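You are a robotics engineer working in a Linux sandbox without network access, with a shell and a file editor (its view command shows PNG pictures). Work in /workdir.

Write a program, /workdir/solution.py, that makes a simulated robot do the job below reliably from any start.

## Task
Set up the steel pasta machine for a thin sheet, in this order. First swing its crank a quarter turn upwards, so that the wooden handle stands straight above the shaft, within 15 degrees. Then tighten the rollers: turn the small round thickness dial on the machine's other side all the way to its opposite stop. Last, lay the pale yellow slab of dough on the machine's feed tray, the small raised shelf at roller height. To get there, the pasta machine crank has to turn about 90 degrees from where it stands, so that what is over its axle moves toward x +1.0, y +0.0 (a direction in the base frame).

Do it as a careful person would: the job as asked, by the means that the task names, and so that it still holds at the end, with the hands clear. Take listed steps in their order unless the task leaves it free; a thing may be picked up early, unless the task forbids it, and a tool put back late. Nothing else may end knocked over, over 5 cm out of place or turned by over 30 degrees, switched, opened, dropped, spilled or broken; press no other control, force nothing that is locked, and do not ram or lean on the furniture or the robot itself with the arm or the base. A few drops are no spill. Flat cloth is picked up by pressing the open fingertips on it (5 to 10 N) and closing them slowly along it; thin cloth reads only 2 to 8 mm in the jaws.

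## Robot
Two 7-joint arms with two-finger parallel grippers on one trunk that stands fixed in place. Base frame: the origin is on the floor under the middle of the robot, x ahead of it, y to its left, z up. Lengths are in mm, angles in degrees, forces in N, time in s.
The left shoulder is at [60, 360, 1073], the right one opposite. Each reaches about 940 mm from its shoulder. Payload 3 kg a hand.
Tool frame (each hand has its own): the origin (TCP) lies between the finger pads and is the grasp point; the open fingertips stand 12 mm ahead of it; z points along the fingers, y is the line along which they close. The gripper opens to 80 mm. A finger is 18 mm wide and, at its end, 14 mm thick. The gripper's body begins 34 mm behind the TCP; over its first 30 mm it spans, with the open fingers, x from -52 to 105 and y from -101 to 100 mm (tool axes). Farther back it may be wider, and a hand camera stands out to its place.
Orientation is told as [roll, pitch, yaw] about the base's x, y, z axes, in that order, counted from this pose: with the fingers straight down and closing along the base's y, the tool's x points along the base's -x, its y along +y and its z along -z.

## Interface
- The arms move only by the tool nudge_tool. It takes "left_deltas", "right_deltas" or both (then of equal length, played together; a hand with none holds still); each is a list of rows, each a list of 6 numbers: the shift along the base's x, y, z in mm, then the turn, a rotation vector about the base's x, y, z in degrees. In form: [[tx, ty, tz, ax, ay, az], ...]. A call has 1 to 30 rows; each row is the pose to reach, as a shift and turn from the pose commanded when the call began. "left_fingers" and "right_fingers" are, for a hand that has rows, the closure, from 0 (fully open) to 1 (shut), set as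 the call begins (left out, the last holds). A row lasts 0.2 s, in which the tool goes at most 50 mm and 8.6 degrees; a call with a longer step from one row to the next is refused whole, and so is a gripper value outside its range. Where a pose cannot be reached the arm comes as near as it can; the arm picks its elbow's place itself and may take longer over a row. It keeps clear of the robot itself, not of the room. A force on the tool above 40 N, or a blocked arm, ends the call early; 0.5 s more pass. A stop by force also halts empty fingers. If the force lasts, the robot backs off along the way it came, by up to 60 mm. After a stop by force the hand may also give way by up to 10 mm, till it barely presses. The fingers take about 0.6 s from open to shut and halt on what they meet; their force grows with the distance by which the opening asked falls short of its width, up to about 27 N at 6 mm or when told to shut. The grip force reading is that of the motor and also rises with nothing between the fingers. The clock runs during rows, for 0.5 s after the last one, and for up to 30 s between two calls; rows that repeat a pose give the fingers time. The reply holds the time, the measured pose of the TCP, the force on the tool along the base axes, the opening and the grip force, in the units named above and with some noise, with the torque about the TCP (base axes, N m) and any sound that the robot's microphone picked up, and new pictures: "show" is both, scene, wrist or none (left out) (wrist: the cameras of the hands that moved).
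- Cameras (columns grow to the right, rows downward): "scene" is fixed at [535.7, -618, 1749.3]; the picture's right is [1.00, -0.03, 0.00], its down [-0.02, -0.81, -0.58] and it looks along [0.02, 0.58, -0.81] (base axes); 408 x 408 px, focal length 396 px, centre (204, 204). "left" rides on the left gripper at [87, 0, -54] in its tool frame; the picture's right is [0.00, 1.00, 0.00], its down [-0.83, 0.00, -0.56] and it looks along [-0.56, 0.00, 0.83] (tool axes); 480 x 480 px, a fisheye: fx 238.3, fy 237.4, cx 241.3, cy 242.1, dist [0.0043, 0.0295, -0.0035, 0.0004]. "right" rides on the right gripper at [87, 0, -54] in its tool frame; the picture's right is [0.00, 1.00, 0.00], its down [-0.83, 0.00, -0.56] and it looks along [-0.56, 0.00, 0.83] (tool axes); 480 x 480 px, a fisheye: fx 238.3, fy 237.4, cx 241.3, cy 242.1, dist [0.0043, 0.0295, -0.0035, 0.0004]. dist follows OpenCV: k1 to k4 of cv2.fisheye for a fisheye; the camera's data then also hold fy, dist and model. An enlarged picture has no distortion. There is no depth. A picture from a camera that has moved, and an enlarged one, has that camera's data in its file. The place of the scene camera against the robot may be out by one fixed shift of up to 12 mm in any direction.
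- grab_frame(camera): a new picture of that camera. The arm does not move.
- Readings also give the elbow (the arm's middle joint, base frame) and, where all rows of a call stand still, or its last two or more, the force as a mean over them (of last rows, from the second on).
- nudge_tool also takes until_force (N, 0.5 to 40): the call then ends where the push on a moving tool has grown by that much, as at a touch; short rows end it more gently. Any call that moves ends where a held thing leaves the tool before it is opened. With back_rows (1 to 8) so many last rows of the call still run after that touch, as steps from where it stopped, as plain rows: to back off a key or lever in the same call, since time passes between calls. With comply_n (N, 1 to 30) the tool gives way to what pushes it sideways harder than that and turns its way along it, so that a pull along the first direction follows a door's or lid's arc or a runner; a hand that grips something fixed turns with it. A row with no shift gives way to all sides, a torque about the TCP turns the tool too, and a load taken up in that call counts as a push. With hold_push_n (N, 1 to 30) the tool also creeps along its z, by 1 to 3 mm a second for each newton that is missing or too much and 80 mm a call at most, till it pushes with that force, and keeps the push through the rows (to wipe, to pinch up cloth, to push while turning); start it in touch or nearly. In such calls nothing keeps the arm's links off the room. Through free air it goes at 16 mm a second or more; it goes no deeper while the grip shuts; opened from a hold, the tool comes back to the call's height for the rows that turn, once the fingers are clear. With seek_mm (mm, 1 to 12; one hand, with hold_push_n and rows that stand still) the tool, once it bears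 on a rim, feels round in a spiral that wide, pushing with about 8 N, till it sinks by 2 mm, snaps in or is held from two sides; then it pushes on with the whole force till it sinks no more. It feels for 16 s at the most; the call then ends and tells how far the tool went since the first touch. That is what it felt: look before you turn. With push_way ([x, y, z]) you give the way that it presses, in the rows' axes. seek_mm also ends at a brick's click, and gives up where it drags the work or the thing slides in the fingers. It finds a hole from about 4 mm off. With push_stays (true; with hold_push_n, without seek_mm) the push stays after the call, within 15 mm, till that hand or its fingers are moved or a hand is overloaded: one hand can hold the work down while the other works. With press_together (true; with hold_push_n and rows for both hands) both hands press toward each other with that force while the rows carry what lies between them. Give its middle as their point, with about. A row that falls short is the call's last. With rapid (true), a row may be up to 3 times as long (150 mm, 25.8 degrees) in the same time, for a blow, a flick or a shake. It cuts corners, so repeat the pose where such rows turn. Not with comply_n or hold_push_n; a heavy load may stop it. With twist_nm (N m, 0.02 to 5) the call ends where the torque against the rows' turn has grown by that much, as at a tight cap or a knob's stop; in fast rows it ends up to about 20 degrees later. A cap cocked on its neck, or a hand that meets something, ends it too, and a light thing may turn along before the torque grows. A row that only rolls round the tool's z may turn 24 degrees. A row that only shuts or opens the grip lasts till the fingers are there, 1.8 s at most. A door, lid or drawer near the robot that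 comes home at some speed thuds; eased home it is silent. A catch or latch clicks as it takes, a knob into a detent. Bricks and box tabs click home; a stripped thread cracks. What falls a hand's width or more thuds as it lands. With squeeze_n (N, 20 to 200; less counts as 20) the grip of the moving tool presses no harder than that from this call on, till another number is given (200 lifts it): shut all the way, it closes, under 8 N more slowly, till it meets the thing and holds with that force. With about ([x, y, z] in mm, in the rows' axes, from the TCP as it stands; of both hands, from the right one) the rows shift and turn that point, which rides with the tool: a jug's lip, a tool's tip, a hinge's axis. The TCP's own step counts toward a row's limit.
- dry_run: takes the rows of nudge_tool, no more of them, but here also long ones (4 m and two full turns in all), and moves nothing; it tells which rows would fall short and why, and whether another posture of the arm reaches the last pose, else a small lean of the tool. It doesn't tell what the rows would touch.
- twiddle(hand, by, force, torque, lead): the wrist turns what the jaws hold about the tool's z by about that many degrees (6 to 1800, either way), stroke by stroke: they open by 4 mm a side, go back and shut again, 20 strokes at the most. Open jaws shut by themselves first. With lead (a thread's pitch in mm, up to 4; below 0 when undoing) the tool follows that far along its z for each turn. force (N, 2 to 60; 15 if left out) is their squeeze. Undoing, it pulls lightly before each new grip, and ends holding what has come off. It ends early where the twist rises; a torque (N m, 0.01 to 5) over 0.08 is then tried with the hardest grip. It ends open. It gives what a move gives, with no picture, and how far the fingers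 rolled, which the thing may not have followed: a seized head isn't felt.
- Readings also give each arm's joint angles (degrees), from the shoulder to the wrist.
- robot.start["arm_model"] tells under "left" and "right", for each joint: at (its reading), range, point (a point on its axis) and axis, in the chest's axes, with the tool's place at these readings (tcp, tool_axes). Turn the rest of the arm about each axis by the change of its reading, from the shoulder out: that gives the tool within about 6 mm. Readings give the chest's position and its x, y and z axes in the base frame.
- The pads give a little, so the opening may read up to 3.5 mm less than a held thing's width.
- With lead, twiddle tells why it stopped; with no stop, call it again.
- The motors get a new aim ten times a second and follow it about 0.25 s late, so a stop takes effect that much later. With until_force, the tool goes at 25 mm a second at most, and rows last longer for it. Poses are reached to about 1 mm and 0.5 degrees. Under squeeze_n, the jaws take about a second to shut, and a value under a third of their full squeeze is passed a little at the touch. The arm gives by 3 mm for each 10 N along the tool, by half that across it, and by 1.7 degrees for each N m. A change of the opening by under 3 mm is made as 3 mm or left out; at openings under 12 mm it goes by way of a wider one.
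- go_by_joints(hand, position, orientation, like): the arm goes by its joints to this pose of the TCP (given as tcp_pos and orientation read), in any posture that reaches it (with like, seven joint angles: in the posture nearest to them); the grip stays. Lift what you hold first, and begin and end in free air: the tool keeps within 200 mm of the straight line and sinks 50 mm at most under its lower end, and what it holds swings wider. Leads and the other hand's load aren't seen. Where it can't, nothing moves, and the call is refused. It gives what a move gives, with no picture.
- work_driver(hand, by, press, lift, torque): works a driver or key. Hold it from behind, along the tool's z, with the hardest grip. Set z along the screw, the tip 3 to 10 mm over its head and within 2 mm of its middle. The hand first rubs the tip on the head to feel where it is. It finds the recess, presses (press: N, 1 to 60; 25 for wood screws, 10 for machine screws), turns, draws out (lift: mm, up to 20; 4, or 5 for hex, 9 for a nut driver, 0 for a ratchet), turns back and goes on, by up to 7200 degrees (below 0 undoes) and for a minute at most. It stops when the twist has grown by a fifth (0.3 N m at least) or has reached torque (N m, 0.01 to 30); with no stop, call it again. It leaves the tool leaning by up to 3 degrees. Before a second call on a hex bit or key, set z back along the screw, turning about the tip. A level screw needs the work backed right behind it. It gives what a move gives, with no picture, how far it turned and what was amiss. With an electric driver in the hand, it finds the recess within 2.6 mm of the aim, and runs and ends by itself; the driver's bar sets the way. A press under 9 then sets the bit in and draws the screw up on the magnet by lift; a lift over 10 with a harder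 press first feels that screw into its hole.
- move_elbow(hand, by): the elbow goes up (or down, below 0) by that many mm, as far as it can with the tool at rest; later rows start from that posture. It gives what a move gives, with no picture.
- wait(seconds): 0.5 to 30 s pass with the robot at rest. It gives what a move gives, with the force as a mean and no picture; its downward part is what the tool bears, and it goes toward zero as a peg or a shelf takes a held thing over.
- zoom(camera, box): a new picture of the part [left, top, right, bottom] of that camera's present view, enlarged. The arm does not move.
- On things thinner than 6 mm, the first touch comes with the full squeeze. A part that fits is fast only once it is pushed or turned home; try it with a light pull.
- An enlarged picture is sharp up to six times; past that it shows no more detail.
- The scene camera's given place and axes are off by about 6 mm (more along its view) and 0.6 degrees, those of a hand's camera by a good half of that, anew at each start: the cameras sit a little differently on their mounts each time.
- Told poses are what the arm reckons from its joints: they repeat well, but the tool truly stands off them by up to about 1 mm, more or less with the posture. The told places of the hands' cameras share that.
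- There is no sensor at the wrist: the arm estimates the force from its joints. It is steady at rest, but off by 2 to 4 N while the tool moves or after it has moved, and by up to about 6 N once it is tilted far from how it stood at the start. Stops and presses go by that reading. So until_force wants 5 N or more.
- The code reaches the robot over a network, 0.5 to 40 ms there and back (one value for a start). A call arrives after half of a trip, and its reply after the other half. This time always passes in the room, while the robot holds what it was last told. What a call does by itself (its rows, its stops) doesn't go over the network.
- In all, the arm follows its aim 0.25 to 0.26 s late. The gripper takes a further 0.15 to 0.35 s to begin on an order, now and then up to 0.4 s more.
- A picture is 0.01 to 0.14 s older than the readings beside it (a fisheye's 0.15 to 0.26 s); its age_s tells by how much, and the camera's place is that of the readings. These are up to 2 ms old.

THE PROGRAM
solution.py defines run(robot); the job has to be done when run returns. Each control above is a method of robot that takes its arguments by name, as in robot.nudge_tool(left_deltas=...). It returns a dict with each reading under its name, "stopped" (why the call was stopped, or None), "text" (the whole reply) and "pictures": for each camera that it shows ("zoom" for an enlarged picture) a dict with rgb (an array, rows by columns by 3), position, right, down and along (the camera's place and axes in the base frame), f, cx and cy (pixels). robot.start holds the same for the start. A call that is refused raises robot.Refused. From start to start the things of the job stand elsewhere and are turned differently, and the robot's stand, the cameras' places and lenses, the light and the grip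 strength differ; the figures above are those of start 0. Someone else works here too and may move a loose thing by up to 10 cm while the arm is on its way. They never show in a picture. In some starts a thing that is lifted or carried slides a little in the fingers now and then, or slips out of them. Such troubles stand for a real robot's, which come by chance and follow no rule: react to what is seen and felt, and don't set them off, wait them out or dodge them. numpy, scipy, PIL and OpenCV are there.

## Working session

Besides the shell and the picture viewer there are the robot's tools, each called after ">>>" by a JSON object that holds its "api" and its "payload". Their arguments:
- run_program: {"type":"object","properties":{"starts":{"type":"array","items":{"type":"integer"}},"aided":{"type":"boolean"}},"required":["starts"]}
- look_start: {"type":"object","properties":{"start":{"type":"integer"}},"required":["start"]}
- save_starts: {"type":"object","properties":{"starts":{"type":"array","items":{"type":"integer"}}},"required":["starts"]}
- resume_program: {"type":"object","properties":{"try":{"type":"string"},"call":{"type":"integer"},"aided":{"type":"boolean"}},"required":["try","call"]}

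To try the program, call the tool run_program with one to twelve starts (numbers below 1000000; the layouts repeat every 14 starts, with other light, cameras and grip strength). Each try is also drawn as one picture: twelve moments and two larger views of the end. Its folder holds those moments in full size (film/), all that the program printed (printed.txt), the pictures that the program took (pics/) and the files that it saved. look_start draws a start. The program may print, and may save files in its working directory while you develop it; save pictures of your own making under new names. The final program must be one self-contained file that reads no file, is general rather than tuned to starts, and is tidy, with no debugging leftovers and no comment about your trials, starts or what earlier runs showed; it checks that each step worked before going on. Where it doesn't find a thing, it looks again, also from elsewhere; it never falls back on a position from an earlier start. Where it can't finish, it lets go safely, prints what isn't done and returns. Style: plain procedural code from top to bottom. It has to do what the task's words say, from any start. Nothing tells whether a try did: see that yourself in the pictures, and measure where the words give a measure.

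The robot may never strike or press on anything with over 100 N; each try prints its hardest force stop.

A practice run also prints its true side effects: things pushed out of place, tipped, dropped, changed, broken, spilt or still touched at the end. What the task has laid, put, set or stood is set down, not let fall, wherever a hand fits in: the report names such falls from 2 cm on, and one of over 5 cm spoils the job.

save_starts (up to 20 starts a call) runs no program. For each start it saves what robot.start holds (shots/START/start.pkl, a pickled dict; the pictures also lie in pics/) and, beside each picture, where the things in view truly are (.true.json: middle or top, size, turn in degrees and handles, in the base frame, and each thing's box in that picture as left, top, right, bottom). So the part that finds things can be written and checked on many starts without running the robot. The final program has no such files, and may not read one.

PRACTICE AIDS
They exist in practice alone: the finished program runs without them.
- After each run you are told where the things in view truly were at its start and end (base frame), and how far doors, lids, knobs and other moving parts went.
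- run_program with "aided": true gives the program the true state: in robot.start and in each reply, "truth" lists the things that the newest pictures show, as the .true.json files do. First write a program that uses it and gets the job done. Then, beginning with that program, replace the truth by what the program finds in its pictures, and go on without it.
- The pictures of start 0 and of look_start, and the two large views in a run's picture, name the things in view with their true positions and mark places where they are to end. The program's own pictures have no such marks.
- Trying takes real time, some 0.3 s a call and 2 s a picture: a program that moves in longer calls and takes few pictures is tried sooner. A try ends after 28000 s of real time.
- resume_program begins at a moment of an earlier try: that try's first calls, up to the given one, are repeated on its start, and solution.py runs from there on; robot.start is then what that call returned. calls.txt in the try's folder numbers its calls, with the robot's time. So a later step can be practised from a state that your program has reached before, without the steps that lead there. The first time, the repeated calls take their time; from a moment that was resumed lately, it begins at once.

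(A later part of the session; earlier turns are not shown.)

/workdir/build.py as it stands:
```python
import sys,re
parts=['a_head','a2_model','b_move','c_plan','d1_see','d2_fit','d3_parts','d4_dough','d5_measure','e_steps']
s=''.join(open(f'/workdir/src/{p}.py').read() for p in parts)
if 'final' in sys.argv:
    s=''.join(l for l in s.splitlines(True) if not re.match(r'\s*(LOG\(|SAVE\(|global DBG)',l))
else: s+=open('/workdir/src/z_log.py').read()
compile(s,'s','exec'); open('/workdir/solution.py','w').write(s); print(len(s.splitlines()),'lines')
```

```bash
cd /workdir; python3 build.py final; awk 'length>120' solution.py; grep -n "DBG\|LOG\|SAVE\|truth\|open(" solution.py; python3 -m pyflakes solution.py 2>&1 | head; sed -n 60,560p solution.py
```

```text
1020 lines
python3.13: No module named pyflakes

def handle_place(angle):
    """Middle of the wooden handle; the crank's angle is 0 toward the robot and 90 upright."""
    return CRANK_SHAFT + rot("y", angle) @ [-CRANK_RADIUS, 0.0, 0.0]


# ---------------------------------------------------------------- shapes of the machine and the dough

def pieces(start, end, rounding=0.0):
    """An edge cut into short pieces, each a row of start, end and the radius that it is rounded by."""
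    points = line(start, end, int(np.linalg.norm(np.subtract(end, start)) / 32) + 2)
    return [[*a, *b, radius] for a, b in zip(points, points[1:]) for radius in {rounding, -rounding}]


def machine_edges():
    """The edges of the base plate, shelves, side housings and dial, in pieces."""
    edges = pieces((-205, -86, 7.5), (-205, 86, 7.5))
    for u, half, z in ((-46.5, 72, 120.5), (-40.5, 28, 121.5), (-27.5, 28, 121.5), (8.5, 72, 132), (91, 72, 132)):
        edges += pieces((u, -half, z), (u, half, z))
    for side in (-1, 1):
        for front, back, v, z in ((-191, 38, 100, 7), (-40, 40, 75, 136), (-40, 40, 96.5, 135.5),
                                  (50, 88, 73, 145.5), (-40, -28, 30.5, 121.5)):
            edges += pieces((front, v * side, z), (back, v * side, z))
        for end in (-1, 1):
            edges += pieces((48 * end, 80 * side, 136), (48 * end, 92 * side, 136))
            edges += pieces((39 * end, 86 * side, 14), (39 * end, 86 * side, 130), 10)
    rim = [DIAL_FACE + rot("y", angle) @ [DIAL_WIDTH / 2, 0, 0] for angle in range(0, 361, 30)]
    for a, b in zip(rim, rim[1:]):
        edges += pieces(a, b)
    return np.array(edges)


EDGES = machine_edges()

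# The machine's long level edges, roughly, at two heights: enough to know it from afar.
LEVEL_EDGES = [((-205, -88, 8), (-205, 88, 8)),
               *(((-192, v, 8), (-55, v, 8)) for v in (-100, 100)),
               *(((u, -75, 134), (u, 75, 134)) for u in (-48, -27, 9, 90)),
               *(((-42, v, 134), (42, v, 134)) for v in (-97, 97)),
               *(((-42, v, 134), (90, v, 134)) for v in (-75, 75))]

# Boxes (lowest and highest corner) within the machine's parts, which hide what lies behind them.
SOLIDS = np.array([[[-204, -99, 0], [51, 99, 6]], [[-46, -75, 116], [-22, 75, 120]], [[10, -75, 124], [89, 75, 131]],
                   [[-26, -75, 88], [26, 75, 112]], [[-44, 77, 0], [44, 96, 134]], [[-44, -96, 0], [44, -77, 134]],
                   [[-47, 82, 0], [47, 90, 134]], [[-47, -90, 0], [47, -82, 134]], [[1, 97, 88], [25, 114, 112]]])

# The dough's outline, from its radius every 15 degrees, and that outline at four heights.
DOUGH_RADII = (42.7, 42.3, 42.5, 36.0, 31.0, 29.0, 28.6, 30.2, 33.3, 37.0, 38.8, 40.2,
               42.0, 42.8, 38.8, 38.8, 35.5, 32.0, 29.5, 28.5, 29.5, 32.0, 36.5, 41.5)
DOUGH_RIM = np.array([radius * rot("z", 15 * k - 3)[:2, 0] for k, radius in enumerate(DOUGH_RADII)])
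DOUGH_SHAPE = np.array([np.c_[size * DOUGH_RIM, [z] * len(DOUGH_RIM)]
                        for z, size in ((2, 0.93), (8, 1), (13, 0.93), (16, 0.6))])


# ---------------------------------------------------------------- moving

def tool_pose(world, hand):
    """The hand's pose: the place of its TCP and its axes as columns."""
    reading = world["reading"]
    turn = Rotation.from_euler("xyz", reading[hand + "_orientation"], degrees=True).as_matrix()
    return np.array(reading[hand + "_tcp_pos"]), turn @ DOWN


def difference(start, end):
    """Shift and rotation vector (degrees) from one pose to another."""
    return end[0] - start[0], Rotation.from_matrix(end[1] @ start[1].T).as_rotvec(degrees=True)


def nudge(world, hand, rows, **options):
    """Play rows, hold the last one a moment, and return why the call was stopped, if it was."""
    rows = np.vstack([rows, rows[-1]]).tolist()
    world["reading"] = world["robot"].nudge_tool(**{hand + "_deltas": rows}, **options)
    return world["reading"]["stopped"]


def move(world, hand, *targets, step=35, **options):
    """Go to each pose in a straight line, by at most step mm a row.

    A soft grip can read as lost while it still holds, so that stop is passed over and left to the camera.
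    """
    for target in targets:
        for _ in range(5):
            shift, turn = difference(tool_pose(world, hand), target)
            if np.linalg.norm(shift) < 0.7 and np.linalg.norm(turn) < 0.4:
                break
            count = int(max(np.linalg.norm(shift) / step, np.linalg.norm(turn) / 6)) + 1
            rows = np.outer(np.arange(1, count + 1)[:28] / count, np.r_[shift, turn])
            stopped = nudge(world, hand, rows, **options)
            if stopped and "left the tool" not in stopped:
                raise Failed(stopped)
            shift, turn = difference(tool_pose(world, hand), target)
            if np.linalg.norm(shift) < 3 and np.linalg.norm(turn) < 2:
                break
        else:
            raise Failed(f"the {hand} hand does not get to its pose")


def set_opening(world, hand, opening, **options):
    """Open or close the fingers of a hand at rest; returns the width that they reach."""
    nudge(world, hand, np.zeros((5, 6)), **{hand + "_fingers": max(1 - opening / 80, 0)}, **options)
    return world["reading"][hand + "_gripper_width"]


def park(world, hand, shift=0):
    """Raise the hand and bring it to its resting place, or that shift away from it."""
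    place, axes = tool_pose(world, hand)
    move(world, hand, (np.r_[place[:2], max(place[2], PARK[hand][2] - 90)], axes), (PARK[hand] + shift, DOWN))


def withdraw(world):
    """Let go, and take the working hand out the way it came, or else straight up."""
    hand, way_out = world.pop("way out", (None, []))
    if hand:
        set_opening(world, hand, max(REGRIP_OPENING, world["reading"][hand + "_gripper_width"]))
        try:
            move(world, hand, *way_out)
        except Failed:
            park(world, hand)
        set_opening(world, hand, 80)


# ---------------------------------------------------------------- planning

def arm_frames(model, joints):
    """Joint points, joint axes, TCP and tool axes (chest frame) for rows of joint angles."""
    turn = np.tile(np.eye(3), (len(joints), 1, 1))
    shift = np.zeros((len(joints), 3))
    points, axes = [], []
    for i, (point, axis) in enumerate(zip(model["point"], model["axis"])):
        points.append(turn @ point + shift)
        axes.append(turn @ axis)
        step = Rotation.from_rotvec(axes[-1] * (joints[:, i:i + 1] - model["at"][i]), degrees=True).as_matrix()
        shift = np.einsum("nij,nj->ni", step, shift - points[-1]) + points[-1]
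        turn = step @ turn
    return np.stack(points, 1), np.stack(axes, 1), turn @ model["tcp"] + shift, turn @ np.transpose(model["tool_axes"])


def track(model, joints, places, axes):
    """Move rows of joint angles toward their tool poses by damped least squares."""
    low, high = np.transpose(model["range"])
    for _ in range(3):
        points, joint_axes, tcp, tool = arm_frames(model, joints)
        error = np.hstack([(places - tcp) / 300, Rotation.from_matrix(axes @ tool.transpose(0, 2, 1)).as_rotvec()])
        jacobian = np.concatenate([np.cross(joint_axes, tcp[:, None] - points) / 300, joint_axes], 2)
        normal = jacobian.transpose(0, 2, 1) @ jacobian + 1e-3 * np.eye(6)
        step = np.degrees(jacobian @ np.linalg.solve(normal, error[..., None]))[..., 0]
        joints = np.clip(joints + np.clip(step, -15, 15), low, high)
    return joints, points, 300 * np.linalg.norm(error, axis=1)


def machine_corners(crank):
    """Points along those edges of the machine that the hand could meet."""
    edges = [line(handle_place(crank) + [0, -22, 11], handle_place(crank) + [0, 26, 11], 3)]
    for side in (-1, 1):
        edges += [line([-48, 97 * side, 136], [48, 97 * side, 136], 5),
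                  line([9, 75 * side, 144], [90, 75 * side, 144], 4)]
        edges += [line([u, 97 * side, 20], [u, 97 * side, 110], 4) for u in (-48, 48)]
    edges += [line([u, -75, 132], [u, 75, 132], 4) for u in (-48, 9, 90)]
    return np.vstack(edges)


def clearance(machine, corners, tcp, tool, joint_points):
    """Room in mm between the arm and the machine or counter, and to where walls and tall things may be."""
    local = np.einsum("nki,nij->nkj", to_base(machine, corners)[None] - tcp[:, None], tool)
    room, leeway = [], []
    for low, high in (([-52, -101, -130], [45, 101, -34]), ([45, -25, -110], [105, 25, -34])):
        room.append(np.maximum(low - local, local - high).max(2).min(1))
    body = [[x, y, z] for x in (-52, 45) for y in (-101, 101) for z in (-34, -110)] + [[105, 0, -38], [105, 0, -80]]
    body = to_machine(machine, np.einsum("nij,kj->nki", tool, body) + tcp[:, None])
    elbow, wrist, tail = joint_points[:, 3], joint_points[:, 5], tcp - 250 * tool[:, :, 2]
    links = to_machine(machine, np.stack([elbow, (elbow + wrist) / 2, wrist, tail, tcp - 150 * tool[:, :, 2]], 1))
    room.append(np.linalg.norm(links[:, :, None] - corners, axis=3).min((1, 2)) - 75)
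    wall = max(410, to_machine(machine, joint_points[0, 0])[1] + 150)
    for points, radius, floor in ((body, 0, 12), (links, 55, 45)):
        u, v, z = points.transpose(2, 0, 1)
        room.append((z - np.maximum(floor, np.where(v > 110, 28, 0))).min(1) - radius)
        leeway += [(wall - v).min(1) - radius,
                   np.linalg.norm(np.maximum([wall - 105 - v, 388 - z, -160 - u], 0), axis=0).min(1) - radius,
                   np.maximum(190 - u, z - 215).min(1) - radius]
    return np.min(room, 0), np.min(leeway, 0)


def route_costs(world, hand, machine, crank, routes):
    """For routes (equally long lists of tool poses): 0 if the arm follows with ease, 1000 or more if it cannot."""
    model, reading = world["arms"][hand], world["reading"]
    chest = np.array(reading["chest position"])
    low, high = np.transpose(model["range"])
    corners = machine_corners(crank)
    places = np.array([[pose[0] for pose in [tool_pose(world, hand)] + route] for route in routes])
    axes = np.array([[pose[1] for pose in [tool_pose(world, hand)] + route] for route in routes])
    joints = np.tile(reading[hand + "_joint angles"], (len(routes), 1))
    costs = np.zeros(len(routes))
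    for k in range(places.shape[1] - 1):
        shift = places[:, k + 1] - places[:, k]
        turn = Rotation.from_matrix(axes[:, k + 1] @ axes[:, k].transpose(0, 2, 1)).as_rotvec()
        count = int(max(np.linalg.norm(shift, axis=1).max() / 60, np.linalg.norm(turn, axis=1).max() / 0.25)) + 1
        for part in np.arange(1, count + 1) / count:
            tcp = places[:, k] + part * shift
            tool = Rotation.from_rotvec(part * turn).as_matrix() @ axes[:, k]
            joints, points, miss = track(model, joints, tcp - chest, tool)
            limit = np.minimum(joints - low, high - joints).min(1)
            slack = 719 - np.linalg.norm(points[:, 5] - points[:, 0], axis=1)
            room, leeway = clearance(machine, corners, tcp, tool, points + chest) if k else (99, 99)
            costs = np.maximum(costs, 1000 * ((miss > 6) | (room < 0)) + 4 * np.maximum(8 - room, 0)
                               + 2 * np.maximum(10 - leeway, 0) + 3 * np.maximum(18 - limit, 0)
                               + 2 * np.maximum(22 - slack, 0))
    return costs


def best_plan(world, machine, crank, plans, what):
    """The plan (a dict with hand, route and cost) that is best once reach and room are counted."""
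    best, least = None, COST_LIMIT
    plans = sorted(plans, key=lambda plan: plan["cost"])
    for first, hand in itertools.product(range(0, len(plans), 600), HANDS):
        batch = [plan for plan in plans[first:first + 600] if plan["hand"] == hand and plan["cost"] < least]
        if batch:
            costs = route_costs(world, hand, machine, crank, [plan["route"] for plan in batch])
            costs += [plan["cost"] for plan in batch]
            if costs.min() < least:
                best, least = batch[costs.argmin()], costs.min()
    if best is None:
        raise Failed(f"no arm can get at {what}")
    return best


def backed(pose, distance):
    """The pose drawn back along the fingers."""
    return pose[0] - distance * pose[1][:, 2], pose[1]


def raised(pose, distance):
    """The pose shifted straight up."""
    return pose[0] + [0, 0, distance], pose[1]


def at_height(machine, pose, height):
    """The pose raised to at least this height over the counter."""
    return np.r_[pose[0][:2], max(pose[0][2], machine[2] + height)], pose[1]


def halfway_out(hand, place, heading):
    """The pose midway between the parked hand and a place where it is turned to this heading."""
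    return (PARK[hand] + place) / 2, rot("z", heading / 2) @ DOWN


def side_grip(machine, point, plan, swing):
    """Tool pose at a point on the machine's side: leaning outward, and swung about the rollers' direction."""
    axes = rot("z", machine[3]) @ rot("y", swing) @ rot("x", plan["lean"]) @ rot("z", plan["spin"]) @ DOWN
    return to_base(machine, point), axes


def way_in(machine, hand, plan, grip):
    """Poses from the parked hand to one that looks at the machine from above, then on to a grip on its side."""
    side = -np.sign(plan["lean"])
    facing = rot("z", machine[3])
    above = to_base(machine, [-130, 50 * side, 280]), facing @ DOWN
    halfway = to_base(machine, [-90, 60 * side, 260]), facing @ rot("z", plan["spin"] / 2) @ DOWN
    ready = backed(grip, 70)
    leaning = to_base(machine, [to_machine(machine, ready[0])[0] - 15, 80 * side, 192]), ready[1]
    return [(PARK[hand], DOWN), above, halfway, leaning, ready]


def plan_crank(world, machine, angle):
    """Plan strokes at the crank's handle: the hand swings by sweep degrees, beginning at the swing first."""
    plans = []
    for hand, lean, first, sweep, spin in itertools.product(
            HANDS, (10, 25, 40), (-50, -40, -25, -10), (46, 31), (90, -90, -270)):
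        plan = {"hand": hand, "lean": lean, "spin": spin, "first": first, "sweep": sweep}
        grips = [side_grip(machine, handle_place(a), plan, swing) for a, swing in (
            (angle, first), (angle + sweep, first + sweep), (90 - sweep, first), (90, first + sweep), (90, first))]
        plan["route"] = way_in(machine, hand, plan, grips[0]) + grips + [backed(grips[-1], 70)]
        plan["cost"] = (0.2 * abs(lean - 25) + 0.1 * abs(first + 30) + 0.5 * (46 - sweep)
                        + 25 * (spin == -90) + 10 * (spin == -270))
        plans.append(plan)
    return best_plan(world, machine, -90, plans, "the crank")


def plan_dial(world, machine):
    """Plan strokes at the dial, as for the crank."""
    plans = []
    for hand, lean, first, sweep, spin in itertools.product(
            HANDS, (-32, -38, -44, -50, -58), (-45, -35, -25, -15, 0), (62, 47, 37, 27), (-90, 270)):
        plan = {"hand": hand, "lean": lean, "spin": spin, "first": first, "sweep": sweep}
        grips = [side_grip(machine, DIAL_GRIP, plan, swing) for swing in (first, first + sweep, first)]
        plan["route"] = way_in(machine, hand, plan, grips[0]) + grips
        plan["cost"] = 0.3 * abs(lean + 44) + 0.1 * abs(first + sweep / 2) + 0.5 * (62 - sweep) + 10 * (spin == 270)
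        plans.append(plan)
    return best_plan(world, machine, 90, plans, "the dial")


def top_grip(place, floor, heading, lean):
    """Tool pose over a place with the fingertips just above a floor, leaning about the line of closing."""
    tips = 12 * np.cos(np.radians(lean)) + 9 * abs(np.sin(np.radians(lean)))
    return np.r_[place[:2], floor + tips + 1.5], rot("z", heading) @ rot("y", lean) @ DOWN


def carry_route(machine, take, lay, lane):
    """Poses from the dough's place to above its goal: low along a lane before the machine, or with none, over it."""
    u, v, z = to_machine(machine, take[0])
    goal = to_machine(machine, lay[0]) + [0, 0, 30]
    if lane:
        places = [[u, v, z + 35], [lane, (v + goal[1]) / 2, z + 35], [lane, goal[1], z + 35], [lane, *goal[1:]], goal]
    else:
        height = z + 40 if z > 120 else 215
        places = [[u, v, height]] * 4 + [[*goal[:2], height]]
    return [(to_base(machine, place), take[1]) for place in places] + [(to_base(machine, goal), lay[1])]


def plan_dough(world, machine, dough, goal, angles):
    """Plan to take the dough ([x, y, floor, heading of its length]) and to lay it at a goal.

    Angles maps each way in which its length may then lie, counted from the machine's u, to a cost.
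    """
    plans = []
    place = to_base(machine, goal)
    lanes = {-112: 0, -135: 8, 0: 60} if dough[2] < machine[2] + 60 else {0: 0}
    for hand, half_turns, skew, lean, laid, lane in itertools.product(
            HANDS, (-1, 0, 1), (0, -9, 9), (0, -10, -18, 10, 20, 28, 35), angles, lanes):
        heading = wrap(2 * dough[3]) / 2 + 180 * half_turns + skew
        end = heading + wrap(2 * (machine[3] + laid - heading)) / 2
        end += 180 * np.sign(laid) * (abs(laid) == 90 and np.sign(end - heading) != np.sign(laid))
        take, lay = top_grip(dough, dough[2], heading, lean), top_grip(place, place[2], end, lean)
        high = at_height(machine, raised(take, 110), 215)
        clear = at_height(machine, lay, 220)
        route = [(PARK[hand], DOWN), halfway_out(hand, high[0], heading), high, take,
                 *carry_route(machine, take, lay, lane), lay, clear, halfway_out(hand, clear[0], end)]
        cost = (0.2 * abs(lean) + 5 * abs(half_turns) + 2 * abs(skew) + 0.02 * abs(end - heading)
                + angles[laid] + lanes[lane])
        plans.append({"hand": hand, "lean": lean, "heading": heading, "skew": skew, "end": end, "lane": lane,
                      "goal": goal, "route": route, "cost": cost})
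    return best_plan(world, machine, 90, plans, "the dough and its goal")


def plan_look(world, machine, place):
    """Plan to bring a hand's camera over a place."""
    plans = []
    for hand, back in itertools.product(HANDS, (20, 90, 160, 230)):
        pose = to_base(machine, [*to_machine(machine, place[:3])[:2] - [back, 0], 280]), rot("z", machine[3]) @ DOWN
        cost = 0.1 * back + 0.05 * np.linalg.norm(pose[0] - PARK[hand])
        plans.append({"hand": hand, "route": [(PARK[hand], DOWN), pose], "cost": cost})
    return best_plan(world, machine, 90, plans, "a place to look from")


# ---------------------------------------------------------------- pictures

def prepare(picture, camera, opening):
    """Add to a picture its logarithm, that one's slopes, and what is needed to tell where the gripper hides it."""
    log = cv2.GaussianBlur(np.log(picture["rgb"].astype(np.float32) + 14), (0, 0), 0.7)
    slopes = [cv2.Sobel(log, cv2.CV_32F, *order, scale=1 / 8) for order in ((1, 0), (0, 1))]
    axes = np.array([picture["right"], picture["down"], picture["along"]], float)
    return dict(picture, camera=camera, opening=opening, log=log, slopes=slopes, axes=axes)


def look(world, camera):
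    """A new picture, prepared."""
    picture = world["robot"].grab_frame(camera=camera)["pictures"][camera]
    return prepare(picture, camera, world["reading"].get(camera + "_gripper_width"))


def remounted(picture, state):
    """The picture with its camera where the fitted state says that it truly sits on the hand."""
    if picture["camera"] not in HANDS:
        return picture
    error = state[4:].reshape(2, 6)[HANDS.index(picture["camera"])]
    return dict(picture, position=picture["position"] + error[:3] @ picture["axes"],
                axes=Rotation.from_rotvec(error[3:], degrees=True).as_matrix() @ picture["axes"])


def project(picture, points):
    """Pixels of base-frame points, and whether they are in the picture and clear of the camera's own gripper."""
    x, y, z = np.moveaxis((points - picture["position"]) @ picture["axes"].T, -1, 0)
    scale, seen = 1 / np.maximum(z, 1.0), z > 1
    if picture.get("model") == "fisheye":
        radius = np.hypot(x, y) + 1e-9
        angle = np.arctan2(radius, z)
        scale = angle * np.polyval([*picture["dist"][::-1], 1], angle ** 2) / radius
        seen &= (angle < 1.04) & (y < 0.8 * z) & ((y < 0.25 * z) | (np.abs(x) < (picture["opening"] - 8) / 202 * z))
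    pixels = np.stack([picture["cx"] + picture["f"] * x * scale,
                       picture["cy"] + picture.get("fy", picture["f"]) * y * scale], -1) - 0.5
    return pixels, seen & ((pixels > 2) & (pixels < np.array(picture["log"].shape[1::-1]) - 3)).all(-1)


def sample(image, pixels):
    """Values of an image at an array of pixels."""
    flat = pixels.reshape(len(pixels), -1, 2).astype(np.float32)
    values = cv2.remap(image, flat, None, cv2.INTER_LINEAR, borderMode=cv2.BORDER_REPLICATE)
    return values.reshape(pixels.shape[:-1] + image.shape[2:])


def level_grid(middle, half, step):
    """Points of a level square, with x along the rows and y along the columns."""
    x, y = np.meshgrid(*2 * [np.arange(-half, half + step, step)], indexing="ij")
    return np.stack([x, y, 0 * x], -1) + middle


def top_view(picture, grid):
    """The picture's logarithm as seen straight from above on a level grid, and which part of that is in view."""
    pixels, seen = project(picture, grid)
    spread = np.median(np.linalg.norm(np.diff(pixels, axis=0), axis=2)[seen[1:]]) if seen[1:].any() else 0
    log = cv2.GaussianBlur(picture["log"], (0, 0), 0.35 * spread) if spread > 1.5 else picture["log"]
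    return sample(log, pixels), ndimage.binary_erosion(seen)


# ---------------------------------------------------------------- finding the machine

def kernel_of(points, yaw, step):
    """Correlation kernel that sums a top view over points of the machine."""
    kernel = np.zeros((121, 121), np.float32)
    cells = np.rint(points @ rot("z", yaw).T / step).astype(int) + 60
    np.add.at(kernel, (cells[:, 0], cells[:, 1]), 1)
    return cv2.GaussianBlur(kernel, (0, 0), 0.8)


def search_machine(pictures, middle, half):
    """Score and pose of the likeliest machine on a level square, and how many times that beats any other place.

    The machine is known by its level edges and by its smooth base plate.
    """
    step = 4.0
    grid = level_grid(middle, half, step)
    tops = {height: [top_view(picture, grid + [0, 0, height]) for picture in pictures] for height in (8, 134)}
    levels = {height: [(*np.gradient(view, axis=(0, 1)), seen) for view, seen in tops[height]] for height in tops}
    plate = level_grid([-130, 0, 0], 60, 4).reshape(-1, 3) * [1, 1.4, 1]
    smooth = np.zeros(grid.shape[:2], np.float32)
    for view, seen in tops[8]:
        grain = np.abs(view - cv2.GaussianBlur(view, (0, 0), 1.2)).sum(2)
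        smooth += seen * (0.5 - grain / (grain + 0.04))
    scores, yaws = [], range(-72, 73, 3)
    for yaw in yaws:
        cos, sin = np.float32(rot("z", yaw)[:2, 0])
        score = 0.25 * cv2.filter2D(smooth, -1, kernel_of(plate, yaw, step))
        for height, views in levels.items():
            evidence = np.zeros((2, *grid.shape[:2]), np.float32)
            for dx, dy, seen in views:
                slopes = np.abs([cos * dy - sin * dx, cos * dx + sin * dy]) @ np.float32([1, 1, 1])
                strength = np.maximum(slopes - 1.5 * slopes[::-1], 0)
                strength /= strength + 0.25
                evidence += seen * (strength - np.array([cv2.blur(part, (11, 11)) for part in strength]))
            for way in (0, 1):
                edges = [line(a, b, b[way] - a[way]) for a, b in LEVEL_EDGES if a[2] == height]
                score += cv2.filter2D(evidence[way], -1, kernel_of(np.vstack(edges), yaw, step))
        scores.append(score)
    scores = np.array(scores)
    turn, *cell = np.unravel_index(scores.argmax(), scores.shape)
    place = grid[tuple(cell)]
    rival = scores[:, np.linalg.norm(grid - place, axis=2) > 60].max()
    return scores.max(), np.r_[place, yaws[turn]], scores.max() / rival


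def hidden(eye, points):
    """Which points of the machine's frame the machine itself hides from an eye."""
    rays = (points - eye)[..., None, :] + 1e-9
    ends = np.sort([(SOLIDS[:, 0] - eye) / rays, (SOLIDS[:, 1] - eye) / rays], axis=0)
    return (ends[0].max(-1) < np.minimum(ends[1].min(-1), 1)).any(-1)


def edge_points(picture, machine, edges):
    """Points along the outlines of edges (rows of start, end and rounding), and which of them are not hidden."""
    eye = to_machine(machine, picture["position"])
    points = np.linspace(edges[:, :3], edges[:, 3:6], 8, axis=1)
    sideways = np.cross(edges[:, None, 3:6] - edges[:, None, :3], points - eye)
    points += edges[:, None, 6:] * sideways / np.linalg.norm(sideways, axis=2, keepdims=True)
    return points, ~hidden(eye, points)


def edge_strengths(picture, machine, points, shown, offsets):
    """How clear an edge (0 to 1) runs at these offsets beside each row of points; with their pixels and normals."""
    pixels, seen = project(picture, to_base(machine, points))
    normals = np.gradient(pixels, axis=1)[..., ::-1] * [1, -1]
    spacing = np.linalg.norm(normals, axis=2, keepdims=True) + 1e-9
    normals /= spacing
    beside = pixels[:, :, None] + offsets[:, None] * normals[:, :, None]
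    slope = sum(sample(picture["slopes"][k], beside) * normals[:, :, None, k:k + 1] for k in (0, 1))
    strength = np.abs(slope.mean(1)).mean(2)
    usable = ((seen & shown).mean(1) > 0.7) & (spacing.mean((1, 2)) > 0.6)
    return usable[:, None] * strength / (strength + 0.04), pixels, normals, usable


def edge_evidence(picture, state, offsets):
    """Edge strengths beside the machine's edges in view, and how each edge shifts with the state."""
    view = remounted(picture, state)
    points, shown = edge_points(view, state[:4], EDGES)
    strength, pixels, normals, usable = edge_strengths(view, state[:4], points, shown, offsets)
    shifts = [project(remounted(picture, other), to_base(other[:4], points))[0] - pixels
              for other in state + 0.1 * np.eye(16)]
    return strength[usable], np.einsum("kspi,spi->sk", shifts, normals)[usable] / (0.1 * points.shape[1])


def fit_machine(picture, prior, covariance):
    """Update the state (the machine's pose and the hand cameras' mounting errors) by one picture.

    Returns the state, its covariance, and how much clearer the edges are on the fitted outline than beside it.
    """
    offsets = np.arange(-40, 40.1, 0.5)
    stiffness = np.linalg.inv(covariance)
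    strength, jacobian = edge_evidence(picture, prior, offsets)
    if len(strength) < 8:
        return prior, covariance, 0.0
    random = np.random.default_rng(0)
    guesses = random.multivariate_normal(np.zeros(16), covariance, 20000)
    for blur in (4, 2.5):
```

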